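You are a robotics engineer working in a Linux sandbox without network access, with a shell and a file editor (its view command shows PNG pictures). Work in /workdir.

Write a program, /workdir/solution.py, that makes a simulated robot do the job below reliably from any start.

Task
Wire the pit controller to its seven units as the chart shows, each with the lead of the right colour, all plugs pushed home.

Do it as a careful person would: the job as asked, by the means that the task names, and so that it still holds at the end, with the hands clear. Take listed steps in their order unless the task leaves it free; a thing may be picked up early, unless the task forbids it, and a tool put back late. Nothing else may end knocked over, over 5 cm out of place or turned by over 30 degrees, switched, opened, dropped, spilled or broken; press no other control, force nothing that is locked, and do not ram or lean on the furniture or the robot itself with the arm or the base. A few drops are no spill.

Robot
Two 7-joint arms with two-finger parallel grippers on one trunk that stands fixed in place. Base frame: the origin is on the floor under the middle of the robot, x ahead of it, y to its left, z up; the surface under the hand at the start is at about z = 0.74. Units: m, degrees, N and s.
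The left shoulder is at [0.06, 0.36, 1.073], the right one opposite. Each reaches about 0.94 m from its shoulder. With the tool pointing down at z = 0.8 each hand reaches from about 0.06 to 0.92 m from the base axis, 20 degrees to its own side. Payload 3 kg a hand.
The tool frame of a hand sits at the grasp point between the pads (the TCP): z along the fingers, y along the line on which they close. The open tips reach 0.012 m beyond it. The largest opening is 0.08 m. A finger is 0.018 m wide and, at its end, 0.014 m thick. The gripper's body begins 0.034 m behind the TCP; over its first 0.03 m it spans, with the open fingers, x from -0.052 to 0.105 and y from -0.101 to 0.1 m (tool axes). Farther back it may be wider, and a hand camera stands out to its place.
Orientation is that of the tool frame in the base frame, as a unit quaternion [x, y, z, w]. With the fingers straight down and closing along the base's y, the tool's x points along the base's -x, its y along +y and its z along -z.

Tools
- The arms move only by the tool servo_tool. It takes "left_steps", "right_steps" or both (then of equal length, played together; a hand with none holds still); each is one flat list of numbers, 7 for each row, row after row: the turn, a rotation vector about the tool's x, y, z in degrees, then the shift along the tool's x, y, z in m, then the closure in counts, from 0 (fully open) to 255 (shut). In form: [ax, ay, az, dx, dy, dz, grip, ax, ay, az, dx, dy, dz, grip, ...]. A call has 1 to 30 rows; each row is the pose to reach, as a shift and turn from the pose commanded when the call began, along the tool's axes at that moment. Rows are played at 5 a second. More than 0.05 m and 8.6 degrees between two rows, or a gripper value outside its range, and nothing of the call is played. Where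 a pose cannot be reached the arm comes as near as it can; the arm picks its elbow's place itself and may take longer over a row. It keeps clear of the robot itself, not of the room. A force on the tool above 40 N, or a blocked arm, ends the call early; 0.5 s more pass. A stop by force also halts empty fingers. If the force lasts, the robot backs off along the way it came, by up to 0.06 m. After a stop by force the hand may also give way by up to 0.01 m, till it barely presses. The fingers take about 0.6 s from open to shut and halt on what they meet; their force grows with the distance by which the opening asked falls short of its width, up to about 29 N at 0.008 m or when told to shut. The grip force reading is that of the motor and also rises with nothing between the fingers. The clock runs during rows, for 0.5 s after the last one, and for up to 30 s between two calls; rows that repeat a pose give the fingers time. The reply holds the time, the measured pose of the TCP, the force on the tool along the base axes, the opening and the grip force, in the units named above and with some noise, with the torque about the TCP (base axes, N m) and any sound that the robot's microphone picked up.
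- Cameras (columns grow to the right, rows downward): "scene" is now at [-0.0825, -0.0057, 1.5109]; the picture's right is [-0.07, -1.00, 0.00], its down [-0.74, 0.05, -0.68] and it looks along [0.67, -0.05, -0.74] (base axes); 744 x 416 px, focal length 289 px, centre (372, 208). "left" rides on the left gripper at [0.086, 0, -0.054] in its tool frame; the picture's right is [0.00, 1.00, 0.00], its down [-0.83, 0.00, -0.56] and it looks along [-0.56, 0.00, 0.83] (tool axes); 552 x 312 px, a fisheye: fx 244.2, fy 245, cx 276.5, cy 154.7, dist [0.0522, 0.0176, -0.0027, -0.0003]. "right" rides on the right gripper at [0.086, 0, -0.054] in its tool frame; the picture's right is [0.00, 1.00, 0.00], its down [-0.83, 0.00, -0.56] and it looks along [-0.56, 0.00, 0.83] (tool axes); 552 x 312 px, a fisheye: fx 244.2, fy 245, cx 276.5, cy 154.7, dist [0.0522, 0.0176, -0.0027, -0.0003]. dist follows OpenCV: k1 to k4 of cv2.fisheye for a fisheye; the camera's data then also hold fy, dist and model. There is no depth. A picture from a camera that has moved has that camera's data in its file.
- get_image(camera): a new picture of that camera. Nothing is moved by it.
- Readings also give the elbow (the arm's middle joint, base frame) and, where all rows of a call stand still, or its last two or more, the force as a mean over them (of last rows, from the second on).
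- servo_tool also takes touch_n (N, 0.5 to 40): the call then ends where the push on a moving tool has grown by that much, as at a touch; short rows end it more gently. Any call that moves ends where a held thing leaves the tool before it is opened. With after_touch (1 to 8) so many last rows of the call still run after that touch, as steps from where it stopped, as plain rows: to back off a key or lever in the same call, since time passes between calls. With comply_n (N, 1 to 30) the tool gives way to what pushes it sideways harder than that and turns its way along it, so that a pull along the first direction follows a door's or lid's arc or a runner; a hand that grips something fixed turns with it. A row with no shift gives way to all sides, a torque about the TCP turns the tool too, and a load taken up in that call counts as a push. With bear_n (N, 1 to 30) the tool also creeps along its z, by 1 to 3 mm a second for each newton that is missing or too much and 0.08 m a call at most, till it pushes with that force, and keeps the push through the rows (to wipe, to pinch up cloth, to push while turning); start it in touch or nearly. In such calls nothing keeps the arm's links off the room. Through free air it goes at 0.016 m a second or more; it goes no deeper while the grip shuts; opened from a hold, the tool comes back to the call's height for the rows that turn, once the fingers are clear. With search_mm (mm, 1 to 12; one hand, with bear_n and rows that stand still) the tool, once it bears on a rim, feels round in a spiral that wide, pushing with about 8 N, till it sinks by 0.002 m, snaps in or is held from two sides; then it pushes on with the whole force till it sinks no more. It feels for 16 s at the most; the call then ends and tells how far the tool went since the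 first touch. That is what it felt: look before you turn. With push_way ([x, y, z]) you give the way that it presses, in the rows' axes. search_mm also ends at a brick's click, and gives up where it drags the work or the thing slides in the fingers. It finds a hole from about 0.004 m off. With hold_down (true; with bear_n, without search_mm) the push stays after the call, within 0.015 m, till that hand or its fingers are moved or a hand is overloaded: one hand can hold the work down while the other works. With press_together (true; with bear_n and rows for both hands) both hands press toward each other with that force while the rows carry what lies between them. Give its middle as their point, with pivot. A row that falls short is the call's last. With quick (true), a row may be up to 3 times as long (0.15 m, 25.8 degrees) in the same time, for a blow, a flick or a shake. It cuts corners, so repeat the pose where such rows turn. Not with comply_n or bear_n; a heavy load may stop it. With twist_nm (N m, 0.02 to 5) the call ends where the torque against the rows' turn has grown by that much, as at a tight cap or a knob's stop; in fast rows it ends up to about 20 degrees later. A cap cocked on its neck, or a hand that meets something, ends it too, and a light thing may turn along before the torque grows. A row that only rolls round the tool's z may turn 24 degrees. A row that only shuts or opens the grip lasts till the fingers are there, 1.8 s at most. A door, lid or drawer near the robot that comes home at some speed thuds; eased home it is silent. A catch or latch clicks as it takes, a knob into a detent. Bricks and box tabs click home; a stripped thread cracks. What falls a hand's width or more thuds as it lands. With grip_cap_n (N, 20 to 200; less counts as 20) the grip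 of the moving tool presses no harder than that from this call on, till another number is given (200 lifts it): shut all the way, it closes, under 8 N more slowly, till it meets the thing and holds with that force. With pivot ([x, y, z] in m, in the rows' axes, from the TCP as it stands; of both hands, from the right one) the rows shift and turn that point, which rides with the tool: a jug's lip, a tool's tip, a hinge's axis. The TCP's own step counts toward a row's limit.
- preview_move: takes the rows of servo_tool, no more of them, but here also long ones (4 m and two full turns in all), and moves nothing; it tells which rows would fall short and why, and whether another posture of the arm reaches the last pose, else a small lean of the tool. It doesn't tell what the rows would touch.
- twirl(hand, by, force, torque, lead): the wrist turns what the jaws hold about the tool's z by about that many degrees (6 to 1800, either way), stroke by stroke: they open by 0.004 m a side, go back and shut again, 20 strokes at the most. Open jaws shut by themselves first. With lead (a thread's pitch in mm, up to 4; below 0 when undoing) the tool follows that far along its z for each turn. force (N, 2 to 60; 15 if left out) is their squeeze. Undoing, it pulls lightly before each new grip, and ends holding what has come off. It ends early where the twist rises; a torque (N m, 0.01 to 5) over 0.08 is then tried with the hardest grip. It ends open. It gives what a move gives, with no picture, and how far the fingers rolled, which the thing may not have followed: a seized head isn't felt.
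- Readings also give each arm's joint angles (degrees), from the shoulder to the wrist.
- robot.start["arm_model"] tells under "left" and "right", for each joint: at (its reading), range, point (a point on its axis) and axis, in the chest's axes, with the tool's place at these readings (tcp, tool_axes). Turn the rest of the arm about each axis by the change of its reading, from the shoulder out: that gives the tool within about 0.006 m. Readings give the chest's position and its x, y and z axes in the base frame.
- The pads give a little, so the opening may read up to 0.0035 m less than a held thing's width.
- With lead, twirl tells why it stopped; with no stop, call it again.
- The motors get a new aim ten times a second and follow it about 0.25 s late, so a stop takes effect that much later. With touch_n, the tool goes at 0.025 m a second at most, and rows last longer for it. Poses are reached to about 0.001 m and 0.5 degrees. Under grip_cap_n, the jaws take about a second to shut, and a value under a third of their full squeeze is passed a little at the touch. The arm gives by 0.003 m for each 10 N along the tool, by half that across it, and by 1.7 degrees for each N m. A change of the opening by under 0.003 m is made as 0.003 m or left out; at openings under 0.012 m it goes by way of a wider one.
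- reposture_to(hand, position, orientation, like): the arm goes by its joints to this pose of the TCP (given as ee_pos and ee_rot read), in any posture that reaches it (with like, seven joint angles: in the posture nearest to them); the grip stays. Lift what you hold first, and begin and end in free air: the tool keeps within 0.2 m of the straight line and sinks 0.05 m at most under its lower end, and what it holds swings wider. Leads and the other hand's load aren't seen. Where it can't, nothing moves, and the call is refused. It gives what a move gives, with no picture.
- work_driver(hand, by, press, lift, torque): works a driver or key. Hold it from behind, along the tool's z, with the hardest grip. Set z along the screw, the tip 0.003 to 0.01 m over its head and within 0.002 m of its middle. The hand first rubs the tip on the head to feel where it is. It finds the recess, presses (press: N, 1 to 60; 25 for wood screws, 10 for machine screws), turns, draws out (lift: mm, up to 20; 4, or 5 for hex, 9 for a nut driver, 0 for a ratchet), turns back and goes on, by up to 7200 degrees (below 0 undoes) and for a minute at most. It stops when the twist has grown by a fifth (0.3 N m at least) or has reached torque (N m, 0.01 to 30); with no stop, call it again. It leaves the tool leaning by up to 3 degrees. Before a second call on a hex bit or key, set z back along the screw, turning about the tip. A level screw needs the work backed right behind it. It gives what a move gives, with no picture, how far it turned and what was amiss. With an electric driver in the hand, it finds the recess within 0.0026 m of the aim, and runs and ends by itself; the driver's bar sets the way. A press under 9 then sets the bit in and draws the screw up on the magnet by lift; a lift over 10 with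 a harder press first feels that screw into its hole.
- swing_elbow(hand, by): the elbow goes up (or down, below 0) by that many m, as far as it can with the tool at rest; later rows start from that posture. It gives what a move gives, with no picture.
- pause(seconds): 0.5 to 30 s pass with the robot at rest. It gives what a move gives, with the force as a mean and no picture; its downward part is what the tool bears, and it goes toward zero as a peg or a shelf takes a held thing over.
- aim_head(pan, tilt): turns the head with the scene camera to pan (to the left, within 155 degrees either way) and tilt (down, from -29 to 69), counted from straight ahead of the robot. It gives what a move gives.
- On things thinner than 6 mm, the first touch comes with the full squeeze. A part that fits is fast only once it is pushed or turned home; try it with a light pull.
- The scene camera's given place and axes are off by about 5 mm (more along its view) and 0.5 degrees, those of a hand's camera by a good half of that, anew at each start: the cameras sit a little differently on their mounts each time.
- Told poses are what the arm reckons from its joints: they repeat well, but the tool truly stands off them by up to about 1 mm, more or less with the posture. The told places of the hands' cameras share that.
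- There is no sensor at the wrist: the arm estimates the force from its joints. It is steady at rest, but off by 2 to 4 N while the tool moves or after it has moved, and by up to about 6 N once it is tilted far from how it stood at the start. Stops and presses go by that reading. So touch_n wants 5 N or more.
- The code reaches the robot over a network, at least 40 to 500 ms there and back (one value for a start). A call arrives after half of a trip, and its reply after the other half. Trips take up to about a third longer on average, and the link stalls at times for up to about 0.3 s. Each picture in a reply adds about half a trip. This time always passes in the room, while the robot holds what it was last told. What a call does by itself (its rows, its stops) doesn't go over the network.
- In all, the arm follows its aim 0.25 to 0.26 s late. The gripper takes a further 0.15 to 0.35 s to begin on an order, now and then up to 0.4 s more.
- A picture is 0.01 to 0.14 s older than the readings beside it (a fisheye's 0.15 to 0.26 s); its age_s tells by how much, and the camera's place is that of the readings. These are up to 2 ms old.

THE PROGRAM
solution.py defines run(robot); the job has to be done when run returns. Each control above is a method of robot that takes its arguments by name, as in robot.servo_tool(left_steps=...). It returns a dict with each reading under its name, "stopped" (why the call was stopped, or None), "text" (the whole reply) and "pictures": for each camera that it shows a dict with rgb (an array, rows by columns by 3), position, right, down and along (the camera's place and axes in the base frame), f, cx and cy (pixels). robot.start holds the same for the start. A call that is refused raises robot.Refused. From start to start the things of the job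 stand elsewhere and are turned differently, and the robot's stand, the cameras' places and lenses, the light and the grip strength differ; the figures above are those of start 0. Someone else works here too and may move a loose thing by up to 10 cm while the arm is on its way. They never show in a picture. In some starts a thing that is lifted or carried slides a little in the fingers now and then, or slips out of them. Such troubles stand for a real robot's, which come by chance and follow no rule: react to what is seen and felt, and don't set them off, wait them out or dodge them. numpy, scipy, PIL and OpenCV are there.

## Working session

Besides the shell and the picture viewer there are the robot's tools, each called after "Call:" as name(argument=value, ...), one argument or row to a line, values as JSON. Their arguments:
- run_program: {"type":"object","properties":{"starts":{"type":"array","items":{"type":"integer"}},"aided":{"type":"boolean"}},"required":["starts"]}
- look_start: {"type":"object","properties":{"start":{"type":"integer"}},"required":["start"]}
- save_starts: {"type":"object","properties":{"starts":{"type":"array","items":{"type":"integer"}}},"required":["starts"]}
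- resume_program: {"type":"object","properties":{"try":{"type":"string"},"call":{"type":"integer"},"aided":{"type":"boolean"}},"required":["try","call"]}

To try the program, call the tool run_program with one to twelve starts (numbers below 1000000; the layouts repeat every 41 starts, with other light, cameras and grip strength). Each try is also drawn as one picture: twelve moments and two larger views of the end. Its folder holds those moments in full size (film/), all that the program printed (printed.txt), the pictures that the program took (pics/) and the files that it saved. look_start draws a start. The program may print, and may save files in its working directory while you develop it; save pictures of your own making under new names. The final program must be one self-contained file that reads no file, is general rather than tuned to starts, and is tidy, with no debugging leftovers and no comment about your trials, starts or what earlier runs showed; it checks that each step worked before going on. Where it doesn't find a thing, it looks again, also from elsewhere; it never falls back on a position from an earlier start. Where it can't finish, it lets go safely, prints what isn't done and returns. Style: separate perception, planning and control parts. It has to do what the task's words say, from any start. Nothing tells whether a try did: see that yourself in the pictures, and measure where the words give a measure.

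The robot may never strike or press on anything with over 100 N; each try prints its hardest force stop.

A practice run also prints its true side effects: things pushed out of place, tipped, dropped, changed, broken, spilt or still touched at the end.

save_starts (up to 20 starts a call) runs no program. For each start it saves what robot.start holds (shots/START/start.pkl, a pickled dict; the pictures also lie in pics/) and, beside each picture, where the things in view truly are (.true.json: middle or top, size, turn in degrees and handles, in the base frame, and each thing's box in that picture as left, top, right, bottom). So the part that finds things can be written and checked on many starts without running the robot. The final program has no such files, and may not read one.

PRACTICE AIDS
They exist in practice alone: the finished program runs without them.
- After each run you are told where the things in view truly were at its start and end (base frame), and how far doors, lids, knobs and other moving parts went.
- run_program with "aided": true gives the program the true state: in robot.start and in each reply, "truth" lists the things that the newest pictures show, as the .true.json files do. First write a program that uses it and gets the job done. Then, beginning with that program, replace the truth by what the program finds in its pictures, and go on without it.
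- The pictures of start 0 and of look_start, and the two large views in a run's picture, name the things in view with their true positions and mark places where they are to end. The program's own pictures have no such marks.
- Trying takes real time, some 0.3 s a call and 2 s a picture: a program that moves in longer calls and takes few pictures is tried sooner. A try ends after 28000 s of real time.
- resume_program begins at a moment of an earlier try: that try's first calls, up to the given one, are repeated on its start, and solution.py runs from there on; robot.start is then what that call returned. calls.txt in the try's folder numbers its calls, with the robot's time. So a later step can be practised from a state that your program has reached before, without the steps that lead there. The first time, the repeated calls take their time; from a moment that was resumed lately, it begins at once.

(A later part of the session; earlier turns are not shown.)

```bash
cd /workdir && wc -l src/* && cat build.sh && cat src/a_common.py src/e_plan.py
```

```text
  141 src/a_common.py
  140 src/b_row.py
  116 src/c_chart.py
  178 src/d_plugs.py
   53 src/dbg.py
  185 src/e_plan.py
  126 src/f_arm.py
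  337 src/g_job.py
 1276 total
#!/bin/bash
cd /workdir
cat src/[a-g]_*.py > solution.py
[ "$1" = final ] || cat src/dbg.py >> solution.py
python3 -m py_compile solution.py && wc -l solution.py
"""Wire the pit controller to its seven units as the chart shows.

Parts: dimensions and geometry, perception, planning, control, and the job.
Lengths are in metres, angles in degrees, positions in the base frame.
"""
import itertools
from dataclasses import dataclass

import cv2
import numpy as np
from scipy.ndimage import map_coordinates
from scipy.optimize import least_squares, linear_sum_assignment
from scipy.spatial.transform import Rotation

# =============================================================================
# Dimensions and geometry
# =============================================================================

TABLE_Z = 0.74
TABLE_DEPTH = 0.35          # from the socket faces to the table's near edge
SOCKET_Z = TABLE_Z + 0.04
SOCKET_PITCH = 0.036
DISC_RADIUS = 0.011         # the grey disc round each socket
CONTROLLER_WIDTH = 0.27
CONTROLLER_TOP = TABLE_Z + 0.11
UNIT_TOP = TABLE_Z + 0.083
ROW_HALF_LENGTH = 0.47
PORTS = "ABCDEFG"

BODY_LENGTH = 0.026
BODY_WIDTH = 0.015
BOOT_LENGTH = 0.012
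LONG_PIN, SHORT_PIN = 0.030, 0.014
CORD_RADIUS = 0.002
AXIS_Z = TABLE_Z + BODY_WIDTH / 2   # axis of a plug that lies on the table

FINGER_FREE_SLOPE = 0.24    # a hand camera shows its fingers below this slope of the rays

UP = np.array([0.0, 0.0, 1.0])


def direction(heading):
    """Level unit vector at this heading."""
    return np.array([np.cos(np.radians(heading)), np.sin(np.radians(heading)), 0.0])


def wrap(angle):
    return (angle + 180.0) % 360.0 - 180.0


def tool_rotation(heading=0.0, tilt=0.0):
    """Fingers down, swung by `tilt` toward `heading`; the camera trails behind them."""
    return Rotation.from_euler("ZY", [heading, 180.0 - tilt], degrees=True)


class View:
    """A picture with its camera model; `mount` corrects the told pose of the camera."""

    def __init__(self, picture, mount=None):
        self.picture = picture
        self.rgb = np.ascontiguousarray(picture["rgb"], dtype=np.float32)
        told = Rotation.from_matrix([picture["right"], picture["down"], picture["along"]])
        self.told_axes = told.as_matrix()
        self.focal = np.array([picture["f"], picture.get("fy", picture["f"])])
        self.centre = np.array([picture["cx"], picture["cy"]])
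        self.dist = picture.get("dist")
        self.set_mount(np.zeros(6) if mount is None else mount)

    def set_mount(self, mount):
        self.axes = Rotation.from_rotvec(mount[:3]).as_matrix() @ self.told_axes
        self.origin = np.asarray(self.picture["position"], float) + mount[3:] @ self.told_axes

    def _stretch(self, angle):
        k, a2 = self.dist, angle * angle
        return 1 + a2 * (k[0] + a2 * (k[1] + a2 * (k[2] + a2 * k[3])))

    def project(self, points):
        """Pixels of points; what lies behind the camera goes far out of the picture."""
        q = (np.asarray(points, float) - self.origin) @ self.axes.T
        if self.dist is None:
            scale = 1 / np.maximum(q[..., 2], 1e-4)
        else:
            radius = np.hypot(q[..., 0], q[..., 1]) + 1e-12
            angle = np.minimum(np.arctan2(radius, q[..., 2]), 1.5)
            scale = angle * self._stretch(angle) / radius
        return self.centre + self.focal * q[..., :2] * scale[..., None]

    def ray(self, pixels):
        flat = (np.asarray(pixels, float) - self.centre) / self.focal
        depth = np.ones(flat.shape[:-1])
        if self.dist is not None:
            angle = radius = np.linalg.norm(flat, axis=-1) + 1e-12
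            for _ in range(10):
                angle = radius / self._stretch(angle)
            depth = radius / np.tan(angle)
        return np.concatenate([flat, depth[..., None]], axis=-1) @ self.axes

    def sees(self, points, border=3):
        """Whether points fall inside the picture and inside the lens's image circle."""
        pixels = self.project(points)
        size = np.array(self.rgb.shape[1::-1])
        inside = np.all((pixels >= border) & (pixels < size - 1 - border), axis=-1)
        if self.dist is not None:
            inside &= np.linalg.norm(pixels - self.centre, axis=-1) < 0.47 * size[0]
        return inside

    def sample(self, points, image=None):
        """The picture (or an image in its pixels) resampled on a grid of points."""
        pixels = self.project(points).astype(np.float32)
        source = self.rgb if image is None else image
        return cv2.remap(source, pixels[..., 0], pixels[..., 1], cv2.INTER_LINEAR)


@dataclass
class Row:
    """The upright plane of the socket faces, through the foot of the controller's middle."""

    x: float
    y: float
    heading: float = 0.0

    @property
    def inward(self):
        return direction(self.heading)

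    @property
    def leftward(self):
        return direction(self.heading + 90)

    def point(self, side, out=0.0, z=SOCKET_Z):
        """Points `side` to the left of the middle and `out` in front of the faces."""
        side, out, z = (np.asarray(v, float)[..., None] for v in (side, out, z))
        return np.array([self.x, self.y, 0]) + side * self.leftward - out * self.inward + z * UP

    def side(self, points):
        return (np.asarray(points)[..., :2] - (self.x, self.y)) @ self.leftward[:2]

    def out(self, points):
        return ((self.x, self.y) - np.asarray(points)[..., :2]) @ self.inward[:2]


# =============================================================================
# Planning
# =============================================================================

SHOULDER = np.array([0.06, 0.36, 1.073])
CAMERA_IN_TOOL = np.array([0.086, 0.0, -0.054])
STRETCH_RANGE = (0.24, 0.69)        # shoulder to wrist
INSERT_TILT = 30.0                  # keeps the hand off the faces and its camera off the table
CARRY_Z = TABLE_Z + 0.085
TRAVEL_Z = TABLE_Z + 0.17
LANE_OUT = 0.10                     # carried plugs travel this far in front of the faces
CORD_LENGTH = 0.42


def stretch(sign, position, rotation):
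    """Distance from the shoulder to the wrist that a pose asks of the arm on that side."""
    axis = rotation.apply(UP)
    flange = position - 0.207 * axis - SHOULDER * (1, sign, 1)
    along = flange @ axis
    return np.hypot(along, np.linalg.norm(flange - along * axis) - 0.088)


def strain(sign, *poses):
    """0 for poses in the middle of an arm's reach, over 1 if one of them is out of it."""
    low, high = STRETCH_RANGE
    return max(abs(2 * (stretch(sign, *pose) - low) / (high - low) - 1) for pose in poses)


def lookout_pose(sign, row, spot, distance=0.25):
    """A pose within reach from which the hand camera looks down on a spot most steeply."""
    side, out = row.side(spot), np.clip(row.out(spot), 0.07, 0.25)
    toward_shoulder = np.sign(row.side(SHOULDER * (1, sign, 1)) - side)
    poses = []
    for shift, tilt in ((0, -10), (0, 0), (0.05, 0), (0.05, 10), (0.1, 10), (0.15, 10), (0.25, 10)):
        rotation = tool_rotation(row.heading, tilt)
        sight = tool_rotation(row.heading, tilt + 22).apply(UP)
        camera = row.point(side + toward_shoulder * shift, out, AXIS_Z) - distance * sight
        poses.append((camera - rotation.apply(CAMERA_IN_TOOL), rotation))
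    return min(poses, key=lambda pose: max(strain(sign, pose), 0.9))


def hand_points(opening):
    """Points on the outside of the fingers, the hand and its camera, in the tool frame."""
    def grid(xs, ys, zs):
        return np.array(list(itertools.product(xs, ys, zs)))

    fingers = np.outer((-1, 1), opening / 2 + np.array([0.0, 0.007, 0.014])).ravel()
    return np.vstack([grid((-0.009, 0.009), fingers, (0.0125, 0.0, -0.015)),
                      grid((-0.012, 0.012), (-opening / 2 - 0.026, opening / 2 + 0.026), (-0.02,)),
                      grid((-0.028, 0.0, 0.028), np.linspace(-0.101, 0.101, 15), (-0.034,)),
                      grid((-0.032, 0.032), (-0.101, 0.101), (-0.06, -0.1)),
                      grid((-0.052,), (-0.02, 0.02), (-0.0445, -0.08)),
                      grid((0.075, 0.092, 0.105), (-0.013, 0.013), (-0.05,))])


def hand_is_free(row, seated_sides, position, rotation, opening):
    """Whether the hand can come down to a pose without meeting the faces or a seated plug."""
    points = position + rotation.apply(hand_points(opening))
    out = row.out(points)
    low = row.side(points[(out < BODY_LENGTH + BOOT_LENGTH + 0.003) & (points[:, 2] < SOCKET_Z + 0.012)])
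    return out.min() > 0.004 and not any((abs(low - side) < 0.011).any() for side in seated_sides)


@dataclass
class Grasp:
    """A way to take a plug: `depth` behind its body's front, the tool turned by `turn` against it."""

    plug: Plug
    depth: float
    turn: float
    tilt: float
    opening: float
    clearance: float        # of the fingertips over the table
    cost: float = 0.0

    @property
    def rise(self):
        """Height of the TCP over the plug's axis."""
        tilt = np.radians(self.tilt)
        return TABLE_Z + self.clearance + 0.0125 * np.cos(tilt) + 0.009 * np.sin(tilt) - AXIS_Z

    @property
    def pose(self):
        return (self.plug.point(BODY_LENGTH / 2 - self.depth) + self.rise * UP,
                tool_rotation(self.plug.heading + self.turn, self.tilt))

    def carrying(self, plug):
        """The pose that brings the held plug, squared up by the fingers, to this place."""
        return (plug.point(BODY_LENGTH / 2 - self.depth) + self.rise * UP,
                tool_rotation(plug.heading + 180 * (abs(self.turn) > 90), self.tilt))

    def inserting(self, row, side, gap):
        """The pose that holds the plug's body `gap` in front of a socket."""
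        return self.carrying(Plug(self.plug.colour, row.point(side, gap + BODY_LENGTH / 2), row.heading))


def crowding(table, layers, grasp):
    """How much the fingers and the camera of a grasp would come down on other things."""
    position, _ = grasp.pose
    frame = Plug("", np.r_[position[:2], AXIS_Z], grasp.plug.heading + grasp.turn)
    reach = grasp.opening / 2 + 0.015
    fingers = frame.point(*np.meshgrid(np.arange(-0.010, 0.0101 + grasp.tilt / 6000, 0.002),
                                       np.arange(-reach, reach, 0.002)))
    things, bodies, across = (4 * table.read(layer, fingers).sum() for layer in layers)
    cost = things / (400 if grasp.clearance > 2 * CORD_RADIUS else 100) + bodies / 20 + across / 50
    if grasp.tilt > 25:
        camera = frame.point(*np.meshgrid(np.arange(-0.116, -0.096, 0.002), np.arange(-0.014, 0.0141, 0.002)))
        cost += 4 * table.read(layers[1], camera).sum() / 150
    return cost


def rank_grasps(table, seated_sides, grasps):
    """The grasps that have room, the cheapest first."""
    layers = table.surroundings(grasps[0].plug)
    grasps = [grasp for grasp in grasps if hand_is_free(table.row, seated_sides, *grasp.pose, grasp.opening)]
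    for grasp in grasps:
        grasp.cost += crowding(table, layers, grasp)
    return sorted(grasps, key=lambda grasp: grasp.cost)


def inserting_grasps(plug, side):
    """Grasps by the rear of the body, which leave room to push the plug home at this socket."""
    depths = (0.026, 0.028) if abs(side) < CONTROLLER_WIDTH / 2 else (0.026, 0.028, 0.023, 0.020)
    jaws = [(0, 0.030, 0.0), (0, 0.022, 0.25)]
    jaws += [(way * turn, 0.030 + turn / 2500, turn / 25) for turn in (10, 20) for way in (-1, 1)]
    return [Grasp(plug, depth, turn, INSERT_TILT, opening, 0.0045, cost + 50 * abs(depth - 0.026))
            for depth in depths for turn, opening, cost in jaws]


def shifting_grasps(plug, failed_depths):
    """Grasps anywhere from the body to the cord that are good enough to move the plug."""
    grasps = []
    for depth, turn, (tilt, flip) in itertools.product(
            (0.006, 0.013, 0.020, 0.026, 0.034, 0.046, 0.058, 0.070), (0, -15, 15, -30, 30),
            ((INSERT_TILT, 0), (0, 0), (0, 180))):
        on_cord = depth > BODY_LENGTH + BOOT_LENGTH
        heading = wrap(plug.heading + turn + flip)
        if abs(heading) > 110 or (on_cord and tilt):
            continue
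        cost = (0.5 * (depth > BODY_LENGTH) + 0.7 * on_cord + abs(turn) / 40 + abs(heading) / 200
                + 0.2 * (tilt == 0) + 2 * sum(abs(depth - failed) < 0.01 for failed in failed_depths))
        opening = (0.020 if on_cord else 0.028) + abs(turn) / 2500
        grasps.append(Grasp(plug, depth, turn + flip, tilt, opening, 0.001 if on_cord else 0.0045, cost))
    return grasps


def free_places(table, plug, goal_side):
    """Places on bare table for a plug that points at the row, those nearest the goal first."""
    row = table.row
    taken = 1 - table.bare
    own = np.linalg.norm(np.indices(taken.shape).T - table.pixels(plug.centre)[::-1], axis=-1).T < 45
    taken -= table.shares[plug.colour] * np.where(own, 1.0, 0.7)
    footprint = np.meshgrid(np.arange(-0.034, 0.046, 0.004), np.arange(-0.032, 0.0321, 0.002))
    costs = []
    for side, out in itertools.product(np.arange(-0.5, 0.501, 0.0125), np.arange(0.08, 0.22, 0.02)):
        place = Plug(plug.colour, row.point(side, out, AXIS_Z), row.heading)
        cover = table.read(taken, place.point(*footprint)).mean()
        costs.append((25 * max(cover - 0.01, 0) + 4 * abs(side - goal_side) + 4 * abs(out - 0.13), place))
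    return [place for _, place in sorted(costs, key=lambda pair: pair[0])]


def nearest_pair(row, plugs, sides):
    """The plug and the socket that are closest together."""
    return min(itertools.product(plugs, sides),
               key=lambda pair: np.linalg.norm(pair[0].centre - row.point(pair[1])))


def wiring_order(row, sockets, plugs):
    """The order of the leads in which wired cords come to lie on the fewest loose plugs."""
    def harm(wired, loose):
        low, high = sorted(sockets[wired])
        loop = BODY_LENGTH + BOOT_LENGTH + 0.45 * np.sqrt(max(CORD_LENGTH ** 2 - (high - low) ** 2, 0))
        total = 0.0
        for plug in plugs[loose]:
            side, out = row.side(plug.centre), row.out(plug.centre)
            if low - 0.025 < side < high + 0.025 and out < loop + 0.04:
                travel = abs(np.mean(sockets[loose]) - side)
                total += 0.1 + travel + 0.4 * (min(abs(side - low), abs(side - high)) < 0.025)
        return total

    harms = {pair: harm(*pair) for pair in itertools.permutations(sockets, 2)}
    return min(itertools.permutations(sockets),
               key=lambda order: sum(harms[pair] for pair in itertools.combinations(order, 2)))
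```

```bash
cd /workdir && cat src/f_arm.py src/g_job.py
```

```text
# =============================================================================
# Control: one arm
# =============================================================================

MAX_OPENING = 0.08
ROWS_PER_CALL = 30


@dataclass
class Waypoint:
    """A pose of the TCP, the opening on the way there, and the longest step per row."""

    position: np.ndarray
    rotation: Rotation
    opening: float = None
    step: float = 0.045
    rest: int = 0           # rows to stand still on arrival


class Arm:
    """Drives one arm along poses given in the base frame and keeps its latest readings."""

    def __init__(self, robot, name):
        self.robot, self.name = robot, name
        self.sign = 1 if name == "left" else -1
        self.mount = np.zeros(6)
        self.opening = MAX_OPENING
        self.sounds = ""
        self.parked = False
        self._read(robot.start)
        self.home_joints = self.joints
        self._aim_here()

    def _read(self, reply):
        self.position = np.array(reply[f"{self.name}_ee_pos"], float)
        self.rotation = Rotation.from_quat(reply[f"{self.name}_ee_rot"])
        self.joints = np.array(reply[f"{self.name}_joint angles"], float)
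        self.width = reply[f"{self.name}_gripper_width"]
        self.stopped = reply.get("stopped")
        self.sounds += str(reply.get("heard") or "")

    def _aim_here(self):
        self.aim, self.aim_rotation = self.position, self.rotation

    def _steps(self, poses):
        """Poses as rows: turns and shifts from the commanded pose, in its axes."""
        back = self.aim_rotation.inv()
        rows = [[*(back * rotation).as_rotvec(degrees=True), *back.apply(position - self.aim),
                 255 * (1 - opening / MAX_OPENING)] for position, rotation, opening in poses]
        return {f"{self.name}_steps": [float(v) for row in rows for v in row]}

    def _interpolate(self, waypoints):
        position, rotation, opening = self.aim, self.aim_rotation, self.opening
        poses = []
        for point in waypoints:
            shift = point.position - position
            turn = (rotation.inv() * point.rotation).as_rotvec()
            opening = opening if point.opening is None else point.opening
            count = int(np.ceil(max(1, np.linalg.norm(shift) / point.step,
                                    np.degrees(np.linalg.norm(turn)) / 7.5)))
            poses += [(position + shift * part, rotation * Rotation.from_rotvec(turn * part), opening)
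                      for part in np.arange(1, count + 1) / count]
            poses += poses[-1:] * point.rest
            position, rotation = point.position, point.rotation
        return poses

    def move(self, *waypoints, **options):
        """Go through the waypoints; tells whether the arm got there without a stop."""
        poses = self._interpolate(waypoints)
        self.parked = False
        for first in range(0, len(poses), ROWS_PER_CALL):
            part = poses[first:first + ROWS_PER_CALL]
            self._read(self.robot.servo_tool(**self._steps(part), **options))
            self.aim, self.aim_rotation, self.opening = part[-1]
            if self.stopped:
                self._aim_here()
                return False
        miss = np.linalg.norm(self.position - self.aim)
        twist = np.degrees((self.rotation.inv() * self.aim_rotation).magnitude())
        if miss > 0.012 or twist > 4:
            return False
        if miss > 0.0013:
            self.aim = self.position
        if twist > 0.6:
            self.aim_rotation = self.rotation
        return True

    def shift(self, offset, opening=None, step=0.045, **options):
        return self.move(Waypoint(self.aim + offset, self.aim_rotation, opening, step), **options)

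    def grip(self, opening):
        """Open or shut the fingers on the spot and wait for them."""
        self.move(Waypoint(self.aim, self.aim_rotation, opening, rest=2))

    def feel_in(self, way, force, search_mm):
        """Press along a direction, feeling round for a hole, and push home."""
        way = [float(v) for v in self.aim_rotation.inv().apply(way)]
        self.move(Waypoint(self.aim, self.aim_rotation, rest=4), bear_n=force, search_mm=search_mm, push_way=way)
        self._aim_here()

    def can_follow(self, poses):
        steps = self._steps([(*pose, self.opening) for pose in poses])
        return "every row is in reach" in self.robot.preview_move(**steps)["text"]

    def park(self):
        """Stand aside, hand open and high, with the arm in its usual posture."""
        if self.parked:
            return
        place, rotation = np.array([0.45, self.sign * 0.50, TABLE_Z + 0.33]), tool_rotation()
        self.move(Waypoint(np.r_[self.aim[:2], max(self.aim[2], TRAVEL_Z)], self.aim_rotation),
                  Waypoint(place, rotation, MAX_OPENING))
        if abs(self.joints - self.home_joints)[[0, 2, 4]].max() > 60:
            try:
                self._read(self.robot.reposture_to(
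                    hand=self.name, position=place.tolist(), orientation=rotation.as_quat().tolist(),
                    like=self.home_joints.tolist()))
                self._aim_here()
            except self.robot.Refused:
                pass
        self.parked = True

    def look(self):
        reply = self.robot.get_image(camera=self.name)
        return View(reply["pictures"][self.name], self.mount)


# =============================================================================
# Control: looking over the bench
# =============================================================================

class JobFailed(Exception):
    pass


@dataclass
class Bench:
    """What is known of the work: the row, each lead's two sockets, and where its plugs are."""

    row: Row
    sockets: dict           # colour -> sides of its two sockets
    names: dict             # side -> what to call that socket
    loose: dict             # colour -> loose plugs as last seen
    seated: dict            # side -> colour of the plug that is home there

    def open_sockets(self, colour):
        return [side for side in self.sockets[colour] if side not in self.seated]


def find_row(robot):
    """Rough place of the controller, from the head camera."""
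    pan, tilt = robot.start["head pan, tilt"]
    for turn in (None, (0, 45), (pan + 20, tilt), (pan - 20, tilt), (0, 30)):
        if turn:
            robot.aim_head(pan=turn[0], tilt=turn[1])
        row, score = locate_controller(View(robot.get_image(camera="scene")["pictures"]["scene"]))
        if score > 0.55:
            return row
    raise JobFailed("the controller was not found")


def survey(robot, arms, offset):
    """Measure the row and the cameras, read the chart and find the plugs; None if that fails."""
    row = find_row(robot)
    poses = ((0.25, 0.15, 0.32, 0, -10), (0.30, 0.09, 0.12, 0, 30), (0.22, 0.13, 0.12, -35, 15),
             (0.10, 0.13, 0.16, 0, -5), (0.06, 0.09, 0.12, 0, 30), (0.05, 0.13, 0.12, 30, 15),
             (0.06, 0.04, 0.46, 0, 20))
    views = {}
    for arm in arms:
        views[arm.name] = []
        for side, out, height, heading, tilt in poses:
            arm.move(Waypoint(row.point(arm.sign * (side + offset), out + abs(offset), TABLE_Z + height),
                              tool_rotation(arm.sign * heading, tilt), rest=1))
            views[arm.name].append(arm.look())
        arm.park()
    overviews, unit_views, _, _, port_views, _, chart_views = zip(*views.values())
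    row, _ = max((locate_controller(view, near=row) for view in port_views), key=lambda found: found[1])
    unit_sides = find_unit_sockets(unit_views, row)
    if len(unit_sides) != len(PORTS):
        return None
    row, unit_sides, mounts, errors = fit_row({name: seen[1:-1] for name, seen in views.items()}, row, unit_sides)
    if any(len(error) < 30 or np.median(abs(error)) > 1.0 for error in errors.values()):
        return None
    for arm in arms:
        arm.mount = mounts[arm.name]
        for view in views[arm.name]:
            view.set_mount(arm.mount)
    labels = [unit_label(unit_views + port_views, row, side) for side in unit_sides]
    chart = next(filter(None, (read_chart(view, row, labels) for view in chart_views)), None)
    if chart is None:
        return None
    bench = Bench(row, {}, {}, {}, {})
    tables = [TableMap(view, row) for view in overviews]
    for port, port_side, (colour, unit) in zip(PORTS, port_sides(), chart):
        bench.sockets[colour] = (port_side, unit_sides[unit])
        bench.names.update({port_side: f"port {port}", unit_sides[unit]: f"the unit for port {port}"})
        bench.loose[colour] = max((table.plugs(colour)[:2] for table in tables),
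                                  key=lambda plugs: sum(plug.score for plug in plugs))
    return bench


# =============================================================================
# Control: moving plugs
# =============================================================================

TOUCH_N = 6
SNAG_N = 10
PUSH_N = 24


class Wirer:
    """Takes the loose plugs to their sockets, with one arm at work at a time."""

    def __init__(self, arms, bench):
        self.arms, self.bench, self.row = arms, bench, bench.row

    def _call_up(self, arm):
        for other in self.arms:
            if other is not arm:
                other.park()

    def _rise(self, arm):
        """Waypoint straight above the hand from which it can travel over the table."""
        return Waypoint(np.r_[arm.aim[:2], max(arm.aim[2], TRAVEL_Z - 0.03)], arm.aim_rotation)

    def _arms_for(self, spot, side):
        """The arms in the order of their fitness to take a plug at a spot toward a socket."""
        rotation = tool_rotation(self.row.heading, INSERT_TILT)
        taking, inserting = (spot, rotation), (self.row.point(side, BODY_LENGTH), rotation)

        def unfitness(arm):
            both = strain(arm.sign, taking, inserting)
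            return both - 0.2 * (not arm.parked) * (both < 0.8) if both < 1 else 1 + strain(arm.sign, taking)

        return sorted(self.arms, key=unfitness)

    def _look_down(self, arm, spot):
        self._call_up(arm)
        arm.move(self._rise(arm), Waypoint(*lookout_pose(arm.sign, self.row, spot), MAX_OPENING, rest=1))
        return TableMap(arm.look(), self.row, self.bench.seated)

    def _find(self, colour):
        """Look for the lead's next plug till it is seen from close above.

        Returns the arms that could take it, the map, the plug and the socket for it; or None.
        """
        sides = self.bench.open_sockets(colour)
        elsewhere = [self.row.point(side, out, AXIS_Z) for out in (0.1, 0.24)
                     for side in sorted((0.4, 0.2, 0.0, -0.2, -0.4), key=lambda s: abs(s - sides[0]))]
        for _ in range(len(elsewhere) + 4):
            if self.bench.loose[colour]:
                expected, side = nearest_pair(self.row, self.bench.loose[colour], sides)
                spot = expected.centre
            elif elsewhere:
                spot, side = elsewhere.pop(0), sides[0]
            else:
                break
            table = self._look_down(self._arms_for(spot, side)[0], spot)
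            self.bench.loose[colour] = table.plugs(colour)[:len(sides)]
            if self.bench.loose[colour]:
                plug, side = nearest_pair(self.row, self.bench.loose[colour], sides)
                if np.linalg.norm(plug.centre - spot) < 0.06:
                    return self._arms_for(plug.centre, side), table, plug, side
        return None

    def _first_in_reach(self, arms, grasps, goals, previews=6):
        """The first grasp, arm and goal (of `goals(grasp)`) that can be followed through."""
        for grasp in grasps:
            for arm in arms:
                for goal in goals(grasp):
                    if strain(arm.sign, grasp.pose, goal) > 1:
                        continue
                    above = [(np.r_[position[:2], TRAVEL_Z - 0.03], rotation) for position, rotation in (grasp.pose, goal)]
                    if arm.can_follow([above[0], grasp.pose, above[0], above[1], goal]):
                        return arm, grasp, goal
                    previews -= 1
                    if previews == 0:
                        return None
                    break
        return None

    def _plan_insertion(self, arms, table, plug, side, tolerance):
        grasps = rank_grasps(table, self.bench.seated, inserting_grasps(plug, side))
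        return self._first_in_reach(arms, [grasp for grasp in grasps if grasp.cost < tolerance],
                                    lambda grasp: [grasp.inserting(self.row, side, 0.0)])

    def _resting_poses(self, grasp, places):
        """Poses that lay the plug down at the places, pointing at the row as far as the wrist allows."""
        flipped = abs(grasp.turn) > 90
        for place in places:
            if flipped:
                turned = -np.sign(wrap(grasp.plug.heading + grasp.turn - self.row.heading) or 1.0)
                place = Plug(place.colour, place.centre, self.row.heading + 180 - turned * 95)
            pose = grasp.carrying(place)
            if hand_is_free(self.row, self.bench.seated, *pose, grasp.opening):
                yield pose

    def _plan_shift(self, arms, table, plug, side, failed_depths):
        grasps = rank_grasps(table, self.bench.seated, shifting_grasps(plug, failed_depths))
        places = self._places(arms[0], table, plug, side)
        return self._first_in_reach(arms, grasps, lambda grasp: self._resting_poses(grasp, places), 16)

    def _places(self, arm, table, plug, side):
        """Free places from which a plug can be taken to its socket, the best first."""
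        rotation = tool_rotation(self.row.heading, INSERT_TILT)
        inserter = min(self.arms, key=lambda a: strain(a.sign, (self.row.point(side, BODY_LENGTH), rotation)))
        goal = next((s for s in np.linspace(self.row.side(plug.centre), side, 30)
                     if strain(inserter.sign, (self.row.point(s, 0.13, AXIS_Z), rotation)) < 0.7), side)
        return [place for place in free_places(table, plug, goal)
                if strain(inserter.sign, (place.centre, rotation)) < 0.9
                and np.linalg.norm(place.centre - plug.centre) > 0.03][:40]

    def _pick(self, arm, grasp):
        """Close on the plug; returns how much higher than planned the hand stands, or None."""
        self._call_up(arm)
        position, rotation = grasp.pose
        there = arm.move(self._rise(arm), Waypoint(np.r_[position[:2], TRAVEL_Z - 0.02], rotation, grasp.opening),
                         Waypoint(position + 0.04 * UP, rotation, step=0.03))
        if there:
            arm.move(Waypoint(position, rotation, step=0.005), touch_n=TOUCH_N)
        raised = arm.position[2] - position[2]
        if not there or raised > 0.005:
            return None
        arm.grip(0.0)
        return raised

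    def _let_go(self, arm, opening):
        arm.grip(opening)
        arm.move(self._rise(arm))

    def _lift_off(self, arm, grasp, side):
        """Waypoints that draw the plug back from under whatever lies on it, and raise it."""
        _, rotation = grasp.pose
        heading = grasp.plug.heading + grasp.turn * (abs(grasp.turn) < 90)
        toward = np.clip(side - self.row.side(arm.aim), -0.02, 0.02) * self.row.leftward
        drawn = arm.aim - 0.02 * direction(heading) * (abs(wrap(heading - self.row.heading)) < 70) + 0.008 * UP
        lifted = np.r_[(drawn + toward)[:2], CARRY_Z]
        lifted -= max(LANE_OUT - self.row.out(lifted), 0) * self.row.inward
        return [Waypoint(drawn, rotation), Waypoint(lifted, rotation)]

    def _carry(self, arm, *waypoints):
        """Move with a plug in hand; tells whether it got there, still held."""
        return arm.move(*waypoints, touch_n=SNAG_N) and arm.width > 0.0015

    def _holds(self, arm, grasp):
        """Whether the fingers are on the body of a plug of the right colour."""
        if not 0.0125 < arm.width < 0.0165:
            return False
        ahead = direction(self.row.heading)
        left, z = np.meshgrid(np.linspace(-0.005, 0.005, 9), np.linspace(0.001, 0.006, 5))
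        back = (arm.position + (grasp.depth - BODY_LENGTH) * ahead + left[..., None] * self.row.leftward
                + (z[..., None] - grasp.rise) * UP)
        side, out = np.meshgrid(self.row.side(arm.position) + np.linspace(-0.1, 0.1, 41), np.linspace(0.02, 0.08, 13))
        return held_colour(arm.look(), back, self.row.point(side, out, TABLE_Z)) == grasp.plug.colour

    def _insert(self, arm, grasp, side):
        """Push the held plug home; tells whether it snapped in. If not, it is drawn back."""
        arm.sounds = ""
        arm.move(Waypoint(*grasp.inserting(self.row, side, -0.004), step=0.004), touch_n=5)
        arm.feel_in(self.row.inward, PUSH_N, search_mm=6)
        gap = self.row.out(arm.position) - grasp.depth
        if "snap" in arm.sounds and gap < 0.008:
            return True
        arm.shift(-(LONG_PIN + 0.015 - gap) * self.row.inward, step=0.005)
        return False

    def _put_down(self, arm, grasp, pose):
        """Lay the held plug down at a pose, or right where the hand is if it can't get there."""
        position, rotation = pose
        above = np.r_[position[:2], CARRY_Z]
        if arm.width > 0.0015:
            if not self._carry(arm, Waypoint(np.r_[arm.aim[:2], CARRY_Z], arm.aim_rotation), Waypoint(above, rotation)):
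                position, rotation = np.r_[arm.aim[:2], position[2]], arm.aim_rotation
            arm.move(Waypoint(position + 0.001 * UP, rotation, step=0.005), touch_n=TOUCH_N)
        self._note_plug_at_hand(arm, grasp)
        self._let_go(arm, grasp.opening)

    def _note_plug_at_hand(self, arm, grasp):
        others = [plug for plug in self.bench.loose[grasp.plug.colour] if plug is not grasp.plug]
        here = Plug(grasp.plug.colour, np.r_[arm.position[:2], AXIS_Z], self.row.heading)
        self.bench.loose[grasp.plug.colour] = [here] + others

    def _plug_in(self, arm, grasp, table, side):
        """Take the plug to its socket and push it home; where that fails, lay it down again."""
        raised = self._pick(arm, grasp)
        if raised is None or not 0.0125 < arm.width < 0.0165:
            self._let_go(arm, grasp.opening)
            return False
        ready, rotation = grasp.inserting(self.row, side, LONG_PIN + 0.008)
        grasp.clearance += raised * (raised > 0.0012)
        if (self._carry(arm, *self._lift_off(arm, grasp, side),
                        Waypoint(self.row.point(side, LANE_OUT, CARRY_Z), rotation),
                        Waypoint(*grasp.inserting(self.row, side, LONG_PIN + 0.008), rest=1))
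                and self._holds(arm, grasp) and self._insert(arm, grasp, side)):
            self.bench.seated[side] = grasp.plug.colour
            self.bench.loose[grasp.plug.colour] = [
                plug for plug in self.bench.loose[grasp.plug.colour] if plug is not grasp.plug]
            self._release_seated(arm)
            return True
        places = free_places(table, grasp.plug, self.row.side(arm.position))
        pose = next((pose for pose in self._resting_poses(grasp, places) if strain(arm.sign, pose) < 0.95), grasp.pose)
        self._put_down(arm, grasp, pose)
        return False

    def _release_seated(self, arm):
        arm.grip(0.024)
        clear = arm.aim - 0.012 * self.row.inward + 0.03 * UP
        arm.move(Waypoint(clear, arm.aim_rotation, step=0.015),
                 Waypoint(clear - 0.03 * self.row.inward + 0.04 * UP, arm.aim_rotation))

    def _shift(self, arm, grasp, pose):
        """Move a plug to a better place on the table; tells whether it was caught."""
        if self._pick(arm, grasp) is None or arm.width < 0.0015:
            self._let_go(arm, grasp.opening)
            return False
        self._carry(arm, *self._lift_off(arm, grasp, self.row.side(pose[0])))
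        self._put_down(arm, grasp, pose)
        return True

    def seat_next_plug(self, colour, tries=8):
        """Get one more plug of a lead home; tells whether that worked."""
        failed_depths, shifts, failed_in_place = [], 0, 0
        for _ in range(tries):
            found = self._find(colour)
            if found is None:
                return False
            arms, table, plug, side = found
            plan = failed_in_place < 2 and self._plan_insertion(arms, table, plug, side, 1.5 + 2 * shifts)
            if plan:
                if self._plug_in(plan[0], plan[1], table, side):
                    return True
                failed_in_place += 1
                continue
            plan = self._plan_shift(arms, table, plug, side, failed_depths)
            if plan is None:
                return False
            failed_depths.append(plan[1].depth)
            if self._shift(*plan):
                shifts, failed_in_place = shifts + 1, 0
        return False


# =============================================================================
# The job
# =============================================================================

def wire_all(arms, bench):
    wirer = Wirer(arms, bench)
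    order = wiring_order(bench.row, bench.sockets, bench.loose)
    for _ in range(2):
        for colour in order:
            while bench.open_sockets(colour) and wirer.seat_next_plug(colour):
                pass


def run(robot):
    arms = [Arm(robot, "left"), Arm(robot, "right")]
    for arm in arms:
        arm.park()
    bench = next(filter(None, (survey(robot, arms, offset) for offset in (0.0, 0.02, -0.02))), None)
    wire_all(arms, bench)
    for arm in arms:
        arm.park()
    print("seated", len(bench.seated))
```

```bash
cd /workdir && cat src/d_plugs.py src/dbg.py
```

```text
# =============================================================================
# Perception: leads on the table
# =============================================================================

@dataclass
class Plug:
    """A loose plug: the middle of its body and the heading of its pin."""

    colour: str
    centre: np.ndarray
    heading: float
    score: float = 1.0

    def point(self, ahead=0.0, left=0.0):
        ahead, left = (np.asarray(v, float)[..., None] for v in (ahead, left))
        return self.centre + ahead * direction(self.heading) + left * direction(self.heading + 90)


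def box_corners(half_length, half_width):
    return np.array(list(itertools.product((-half_length, half_length), *[(-half_width, half_width)] * 2)))


def relative_to_ground(rgb, valid):
    """A picture of the table divided by the colour and the local brightness of its bare top."""
    cast = np.median(rgb[::4, ::4][valid[::4, ::4]], axis=0) if valid[::4, ::4].any() else np.ones(3)
    balanced = cv2.GaussianBlur(rgb, (0, 0), 0.6) / np.maximum(cast, 1.0).astype(np.float32)
    small = balanced[::3, ::3]
    plain = valid[::3, ::3] & (np.ptp(small, axis=-1) < 0.2 * grey(small))
    no_vote = 255 * (np.indices(plain.shape).sum(axis=0) % 2)
    level = cv2.medianBlur(np.where(plain, np.clip(128 * grey(small), 0, 255), no_vote).astype(np.uint8), 27)
    level = cv2.resize(cv2.blur(level.astype(np.float32), (5, 5)), valid.shape[::-1]) / 128
    return balanced / np.maximum(level, 0.1)[..., None]


class TableMap:
    """A hand camera's picture redrawn from straight above, split into the leads' colours."""

    STEP = 0.001
    HALF_WIDTH = 0.58

    def __init__(self, view, row, seated_sides=()):
        self.view, self.row = view, row
        side, out = np.meshgrid(np.arange(self.HALF_WIDTH, -self.HALF_WIDTH, -self.STEP),
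                                np.arange(0.0, TABLE_DEPTH, self.STEP))
        points = row.point(side, out, AXIS_Z)
        rays = points - view.origin
        self.range = np.linalg.norm(rays, axis=-1)
        ground_out = row.out(view.origin + rays * (view.origin[2] - TABLE_Z) / (view.origin[2] - AXIS_Z))
        self.valid = (view.sees(points) & (ground_out > 0.003) & (ground_out < TABLE_DEPTH - 0.006)
                      & (rays @ view.axes[1] < FINGER_FREE_SLOPE * (rays @ view.axes[2]))
                      & (-rays[..., 2] > 0.5 * self.range))
        for seated in seated_sides:
            corners = box_corners(0.021, 0.011)
            self.valid &= self._outline(row.point(seated + corners[:, 1], 0.02 + corners[:, 0],
                                                  SOCKET_Z + corners[:, 2]), self.valid.shape) == 0
        self.rgb = view.sample(points)
        self.relative = relative_to_ground(self.rgb, self.valid)
        self.shares = {colour: (share * self.valid).astype(np.float32)
                       for colour, share in colour_shares(self.relative).items()}
        self.bare = (self.valid * np.clip(1 - sum(self.shares.values()), 0, 1)).astype(np.float32)
        disc = cv2.getStructuringElement(cv2.MORPH_ELLIPSE, (13, 13))
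        self.bodies = {colour: cv2.morphologyEx(share, cv2.MORPH_OPEN, disc)
                       for colour, share in self.shares.items()}

    def pixels(self, points):
        """Column and row in the map at which the camera shows these points."""
        rays = np.asarray(points) - self.view.origin
        flat = self.view.origin + rays * (AXIS_Z - self.view.origin[2]) / rays[..., 2:]
        return np.stack([self.HALF_WIDTH - self.row.side(flat), self.row.out(flat)], axis=-1) / self.STEP

    def place(self, column, line):
        return self.row.point(self.HALF_WIDTH - column * self.STEP, line * self.STEP, AXIS_Z)

    def read(self, image, points):
        """Values of a map image at points; nothing outside the map."""
        return map_coordinates(image, np.moveaxis(self.pixels(points)[..., ::-1], -1, 0), order=1)

    def _outline(self, points, shape, corner=(0, 0)):
        hull = cv2.convexHull(np.round((self.pixels(points) - corner) * 16).astype(np.int32))
        return cv2.fillConvexPoly(np.zeros(shape, np.uint8), hull, 255, cv2.LINE_AA, shift=4)

    def _box(self, plug, front, back, half_width, shape, corner=(0, 0), top_only=False):
        """Mask of a square bar along the plug's axis as the camera would show it."""
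        bar = box_corners((front - back) / 2, half_width) + ((front + back) / 2, 0, 0)
        heights = abs(bar[:, 2:]) if top_only else bar[:, 2:]
        return self._outline(plug.point(bar[:, 0], bar[:, 1]) + heights * UP, shape, corner) / np.float32(255)

    def _template(self, plug, radius):
        """Weights that are high on a plug's body and boot; a white one stands out only on top."""
        window = dict(shape=(2 * radius + 1,) * 2, corner=np.round(self.pixels(plug.centre)) - radius,
                      top_only=plug.colour == "white")
        half = BODY_LENGTH / 2 - 0.0005
        mask = np.maximum(self._box(plug, half, -half, BODY_WIDTH / 2 - 0.0005, **window),
                          self._box(plug, -half, -half - BOOT_LENGTH - 0.002, 0.003, **window))
        return cv2.GaussianBlur(mask, (0, 0), 1.3) / mask.sum()

    def _cord_trail(self, plug):
        """How well a cord of the plug's colour leads away behind it (0 to 1)."""
        length = np.arange(0.02, 0.06, 0.002)
        slope, bend = np.meshgrid(np.linspace(-0.5, 0.5, 17), np.linspace(-20, 20, 13))
        angle = slope[..., None] + bend[..., None] * np.arange(0.0, 0.06, 0.002)
        back, left = (0.002 * np.cumsum(f(angle), axis=-1)[..., -len(length):] for f in (np.cos, np.sin))
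        trail = plug.point(-BODY_LENGTH / 2 - BOOT_LENGTH - back, left) - 0.004 * UP
        return np.minimum(1.5 * self.read(self.shares[plug.colour], trail), 1).mean(axis=-1).max()

    def _fit(self, colour, evidence, column, line, radius=44, play=7):
        """The plug that best covers the patch of its colour at this pixel."""
        window = cv2.getRectSubPix(evidence, (2 * (radius + play) + 1,) * 2, (float(column), float(line)))

        def attempt(heading):
            template = self._template(Plug(colour, self.place(column, line), heading), radius)
            match = cv2.matchTemplate(window, template, cv2.TM_CCORR)
            near_best = np.maximum(match - (match.max() - 0.02), 0)
            down, right = (np.indices(match.shape) * near_best).sum(axis=(1, 2)) / near_best.sum() - play
            return Plug(colour, self.place(column + right, line + down), heading, match.max())

        def refine(heading):
            fits = [attempt(heading + turn) for turn in range(-18, 19, 3)]
            scores = np.array([fit.score for fit in fits])
            weights = np.maximum(scores - (scores.max() - 0.015), 0)
            return attempt(wrap(np.average([fit.heading for fit in fits], weights=weights)))

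        rough = max((attempt(heading) for heading in range(-180, 180, 15)), key=lambda fit: fit.score)
        return max((refine(rough.heading + turn) for turn in (0, 180)),
                   key=lambda fit: fit.score + 0.5 * self._cord_trail(fit))

    def plugs(self, colour):
        """The loose plugs of a colour that the picture shows, the clearest first."""
        hidden = self.valid - self.bare - self.shares[colour]
        other_bodies = sum(self.bodies[other] for other in COLOURS if other != colour)
        evidence = (self.shares[colour] - self.bare + 0.3 * hidden - 1.3 * other_bodies).astype(np.float32)
        blobs = cv2.GaussianBlur(self.shares[colour], (0, 0), 5.0)
        blobs[cv2.blur(self.shares[colour], (51, 51)) > 0.55] = 0
        found = []
        for _ in range(5):
            _, strength, _, (column, line) = cv2.minMaxLoc(blobs)
            if strength < 0.4:
                break
            plug = self._fit(colour, evidence, column, line)
            cv2.circle(blobs, (column, line), 14, 0, -1)
            if plug.score > 0.35:
                found.append(plug)
                body = self._box(plug, 0.017, -0.022, 0.008, blobs.shape) > 0
                blobs[body], evidence[body] = 0, -1
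        return sorted(found, key=lambda plug: -plug.score)

    def surroundings(self, plug):
        """What else lies on the table round a plug: (any thing, other plugs, cords across it)."""
        shape, half = self.valid.shape, BODY_LENGTH / 2
        body = self._box(plug, half + 0.003, -half - 0.003, BODY_WIDTH / 2 + 0.003, shape) > 0
        pin = self._box(plug, half + LONG_PIN + 0.003, half, 0.007, shape) > 0
        tail = self._box(plug, -half, -half - 0.05, 0.007, shape) > 0
        things = np.zeros(shape, np.float32)
        for colour, share in self.shares.items():
            if colour == plug.colour:
                share = share * ~(body | tail)
            if colour in ("black", "white"):
                share = cv2.morphologyEx(share * ~pin, cv2.MORPH_OPEN, np.ones((3, 3)))
            things += share
        things = (things > 0.5).astype(np.uint8)
        bodies = cv2.dilate((sum(self.bodies.values()) > 0.5) * things, np.ones((5, 5)))
        axis = self._box(plug, half + LONG_PIN, -half - 0.05, 0.003, shape) > 0
        near_crossing = cv2.distanceTransform(1 - things * axis, cv2.DIST_L2, 3) < 22
        return [layer.astype(np.float32) for layer in (things, bodies, things * near_crossing)]


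def held_colour(view, points, table):
    """Colour of the plug at these points, judged against the bare table at the points `table`."""
    ground = np.median(view.sample(table).reshape(-1, 3), axis=0)
    relative = np.median(view.sample(points), axis=(0, 1), keepdims=True) / np.maximum(ground, 1.0)
    level = grey(relative).item()
    shares = colour_shares(relative / max(level, 0.05))
    tint = max(TINTS, key=lambda colour: shares[colour].item())
    if shares[tint].item() > 0.5:
        return tint
    return "black" if level < 0.6 else "white"




import pickle as _pickle, time as _time, functools as _ft, traceback as _tb
_TR=open('trace.txt','w')
def _fmt(v):
    if isinstance(v,Plug): return f'{v.colour}(s{_ROW[0].side(v.centre):.3f} o{_ROW[0].out(v.centre):.3f} h{v.heading:.0f} q{v.score:.2f})' if _ROW else 'plug'
    if isinstance(v,Grasp): return f'G(d{v.depth*1000:.0f} turn{v.turn:.0f} tilt{v.tilt:.0f} w{v.opening*1000:.0f} c{v.cost:.2f})'
    if isinstance(v,Arm): return v.name
    if isinstance(v,(TableMap,Waypoint,Rotation,View,Bench)) or callable(v): return '.'
    if isinstance(v,np.ndarray) and v.shape==(3,) and _ROW: return f'[s{_ROW[0].side(v):.3f} o{_ROW[0].out(v):.3f} z{v[2]:.3f}]'
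    if isinstance(v,np.ndarray): return '.'
    if isinstance(v,(list,tuple)): return '('+' '.join(_fmt(x) for x in v[:7])+')'
    if isinstance(v,(float,np.floating)): return f'{v:.4f}'
    return str(v)[:60]
_ROW=[]
def _trace(owner,name):
    f=getattr(owner,name) if owner else globals()[name]
    @_ft.wraps(f)
    def g(*a,**k):
        n=len(REC.log)
        if owner is Wirer and not _ROW: _ROW.append(a[0].row)
        r=f(*a,**k)
        arm=next((x for x in a if isinstance(x,Arm)),None)
        ex=f' | w{arm.width*1000:.1f} {_fmt(arm.position)} {arm.sounds[-30:]} {str(arm.stopped)[:50] if arm.stopped else ""}' if arm else ''
        print(f'{n}-{len(REC.log)-1} t{REC.t:.0f} {name}',' '.join(_fmt(x) for x in a[1 if owner else 0:] if _fmt(x)!='.'),'->',_fmt(r),ex,file=_TR,flush=True)
        return r
    if owner: setattr(owner,name,g)
    else: globals()[name]=g
for _n in [n for n in vars(Wirer) if not n.startswith('__') and n not in ('_call_up','_rise','_arms_for','_resting_poses','_places','_first_in_reach','_lift_off','_note_plug_at_hand','_look_down','_release_seated','_let_go')]: _trace(Wirer,_n)
for _n in ('wiring_order','survey'): _trace(None,_n)
class _Recorder:
    def __init__(self, robot):
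        self._r=robot; self.start=robot.start; self.Refused=robot.Refused; self.log=[('start',{},robot.start)]; self.t=0
    def __getattr__(self,name):
        f=getattr(self._r,name)
        def call(**kw):
            try: r=f(**kw)
            except Exception as e:
                print('REFUSED',name,e,file=_TR,flush=True); raise
            self.t=r.get('time_s',self.t); self.log.append((name,kw,r)); return r
        return call
_run=run
def run(robot):
    global REC
    REC=rec=_Recorder(robot)
    try: _run(rec)
    finally:
        _pickle.dump(rec.log,open('log.pkl','wb'))
        if _ROW: _pickle.dump(((_ROW[0].x,_ROW[0].y,_ROW[0].heading),{a.name:a.mount for a in _ARMS}),open('cal.pkl','wb'))
_ARMS=[]
_ai=Arm.__init__
def _ai2(self,*a): _ai(self,*a); _ARMS.append(self)
Arm.__init__=_ai2
```

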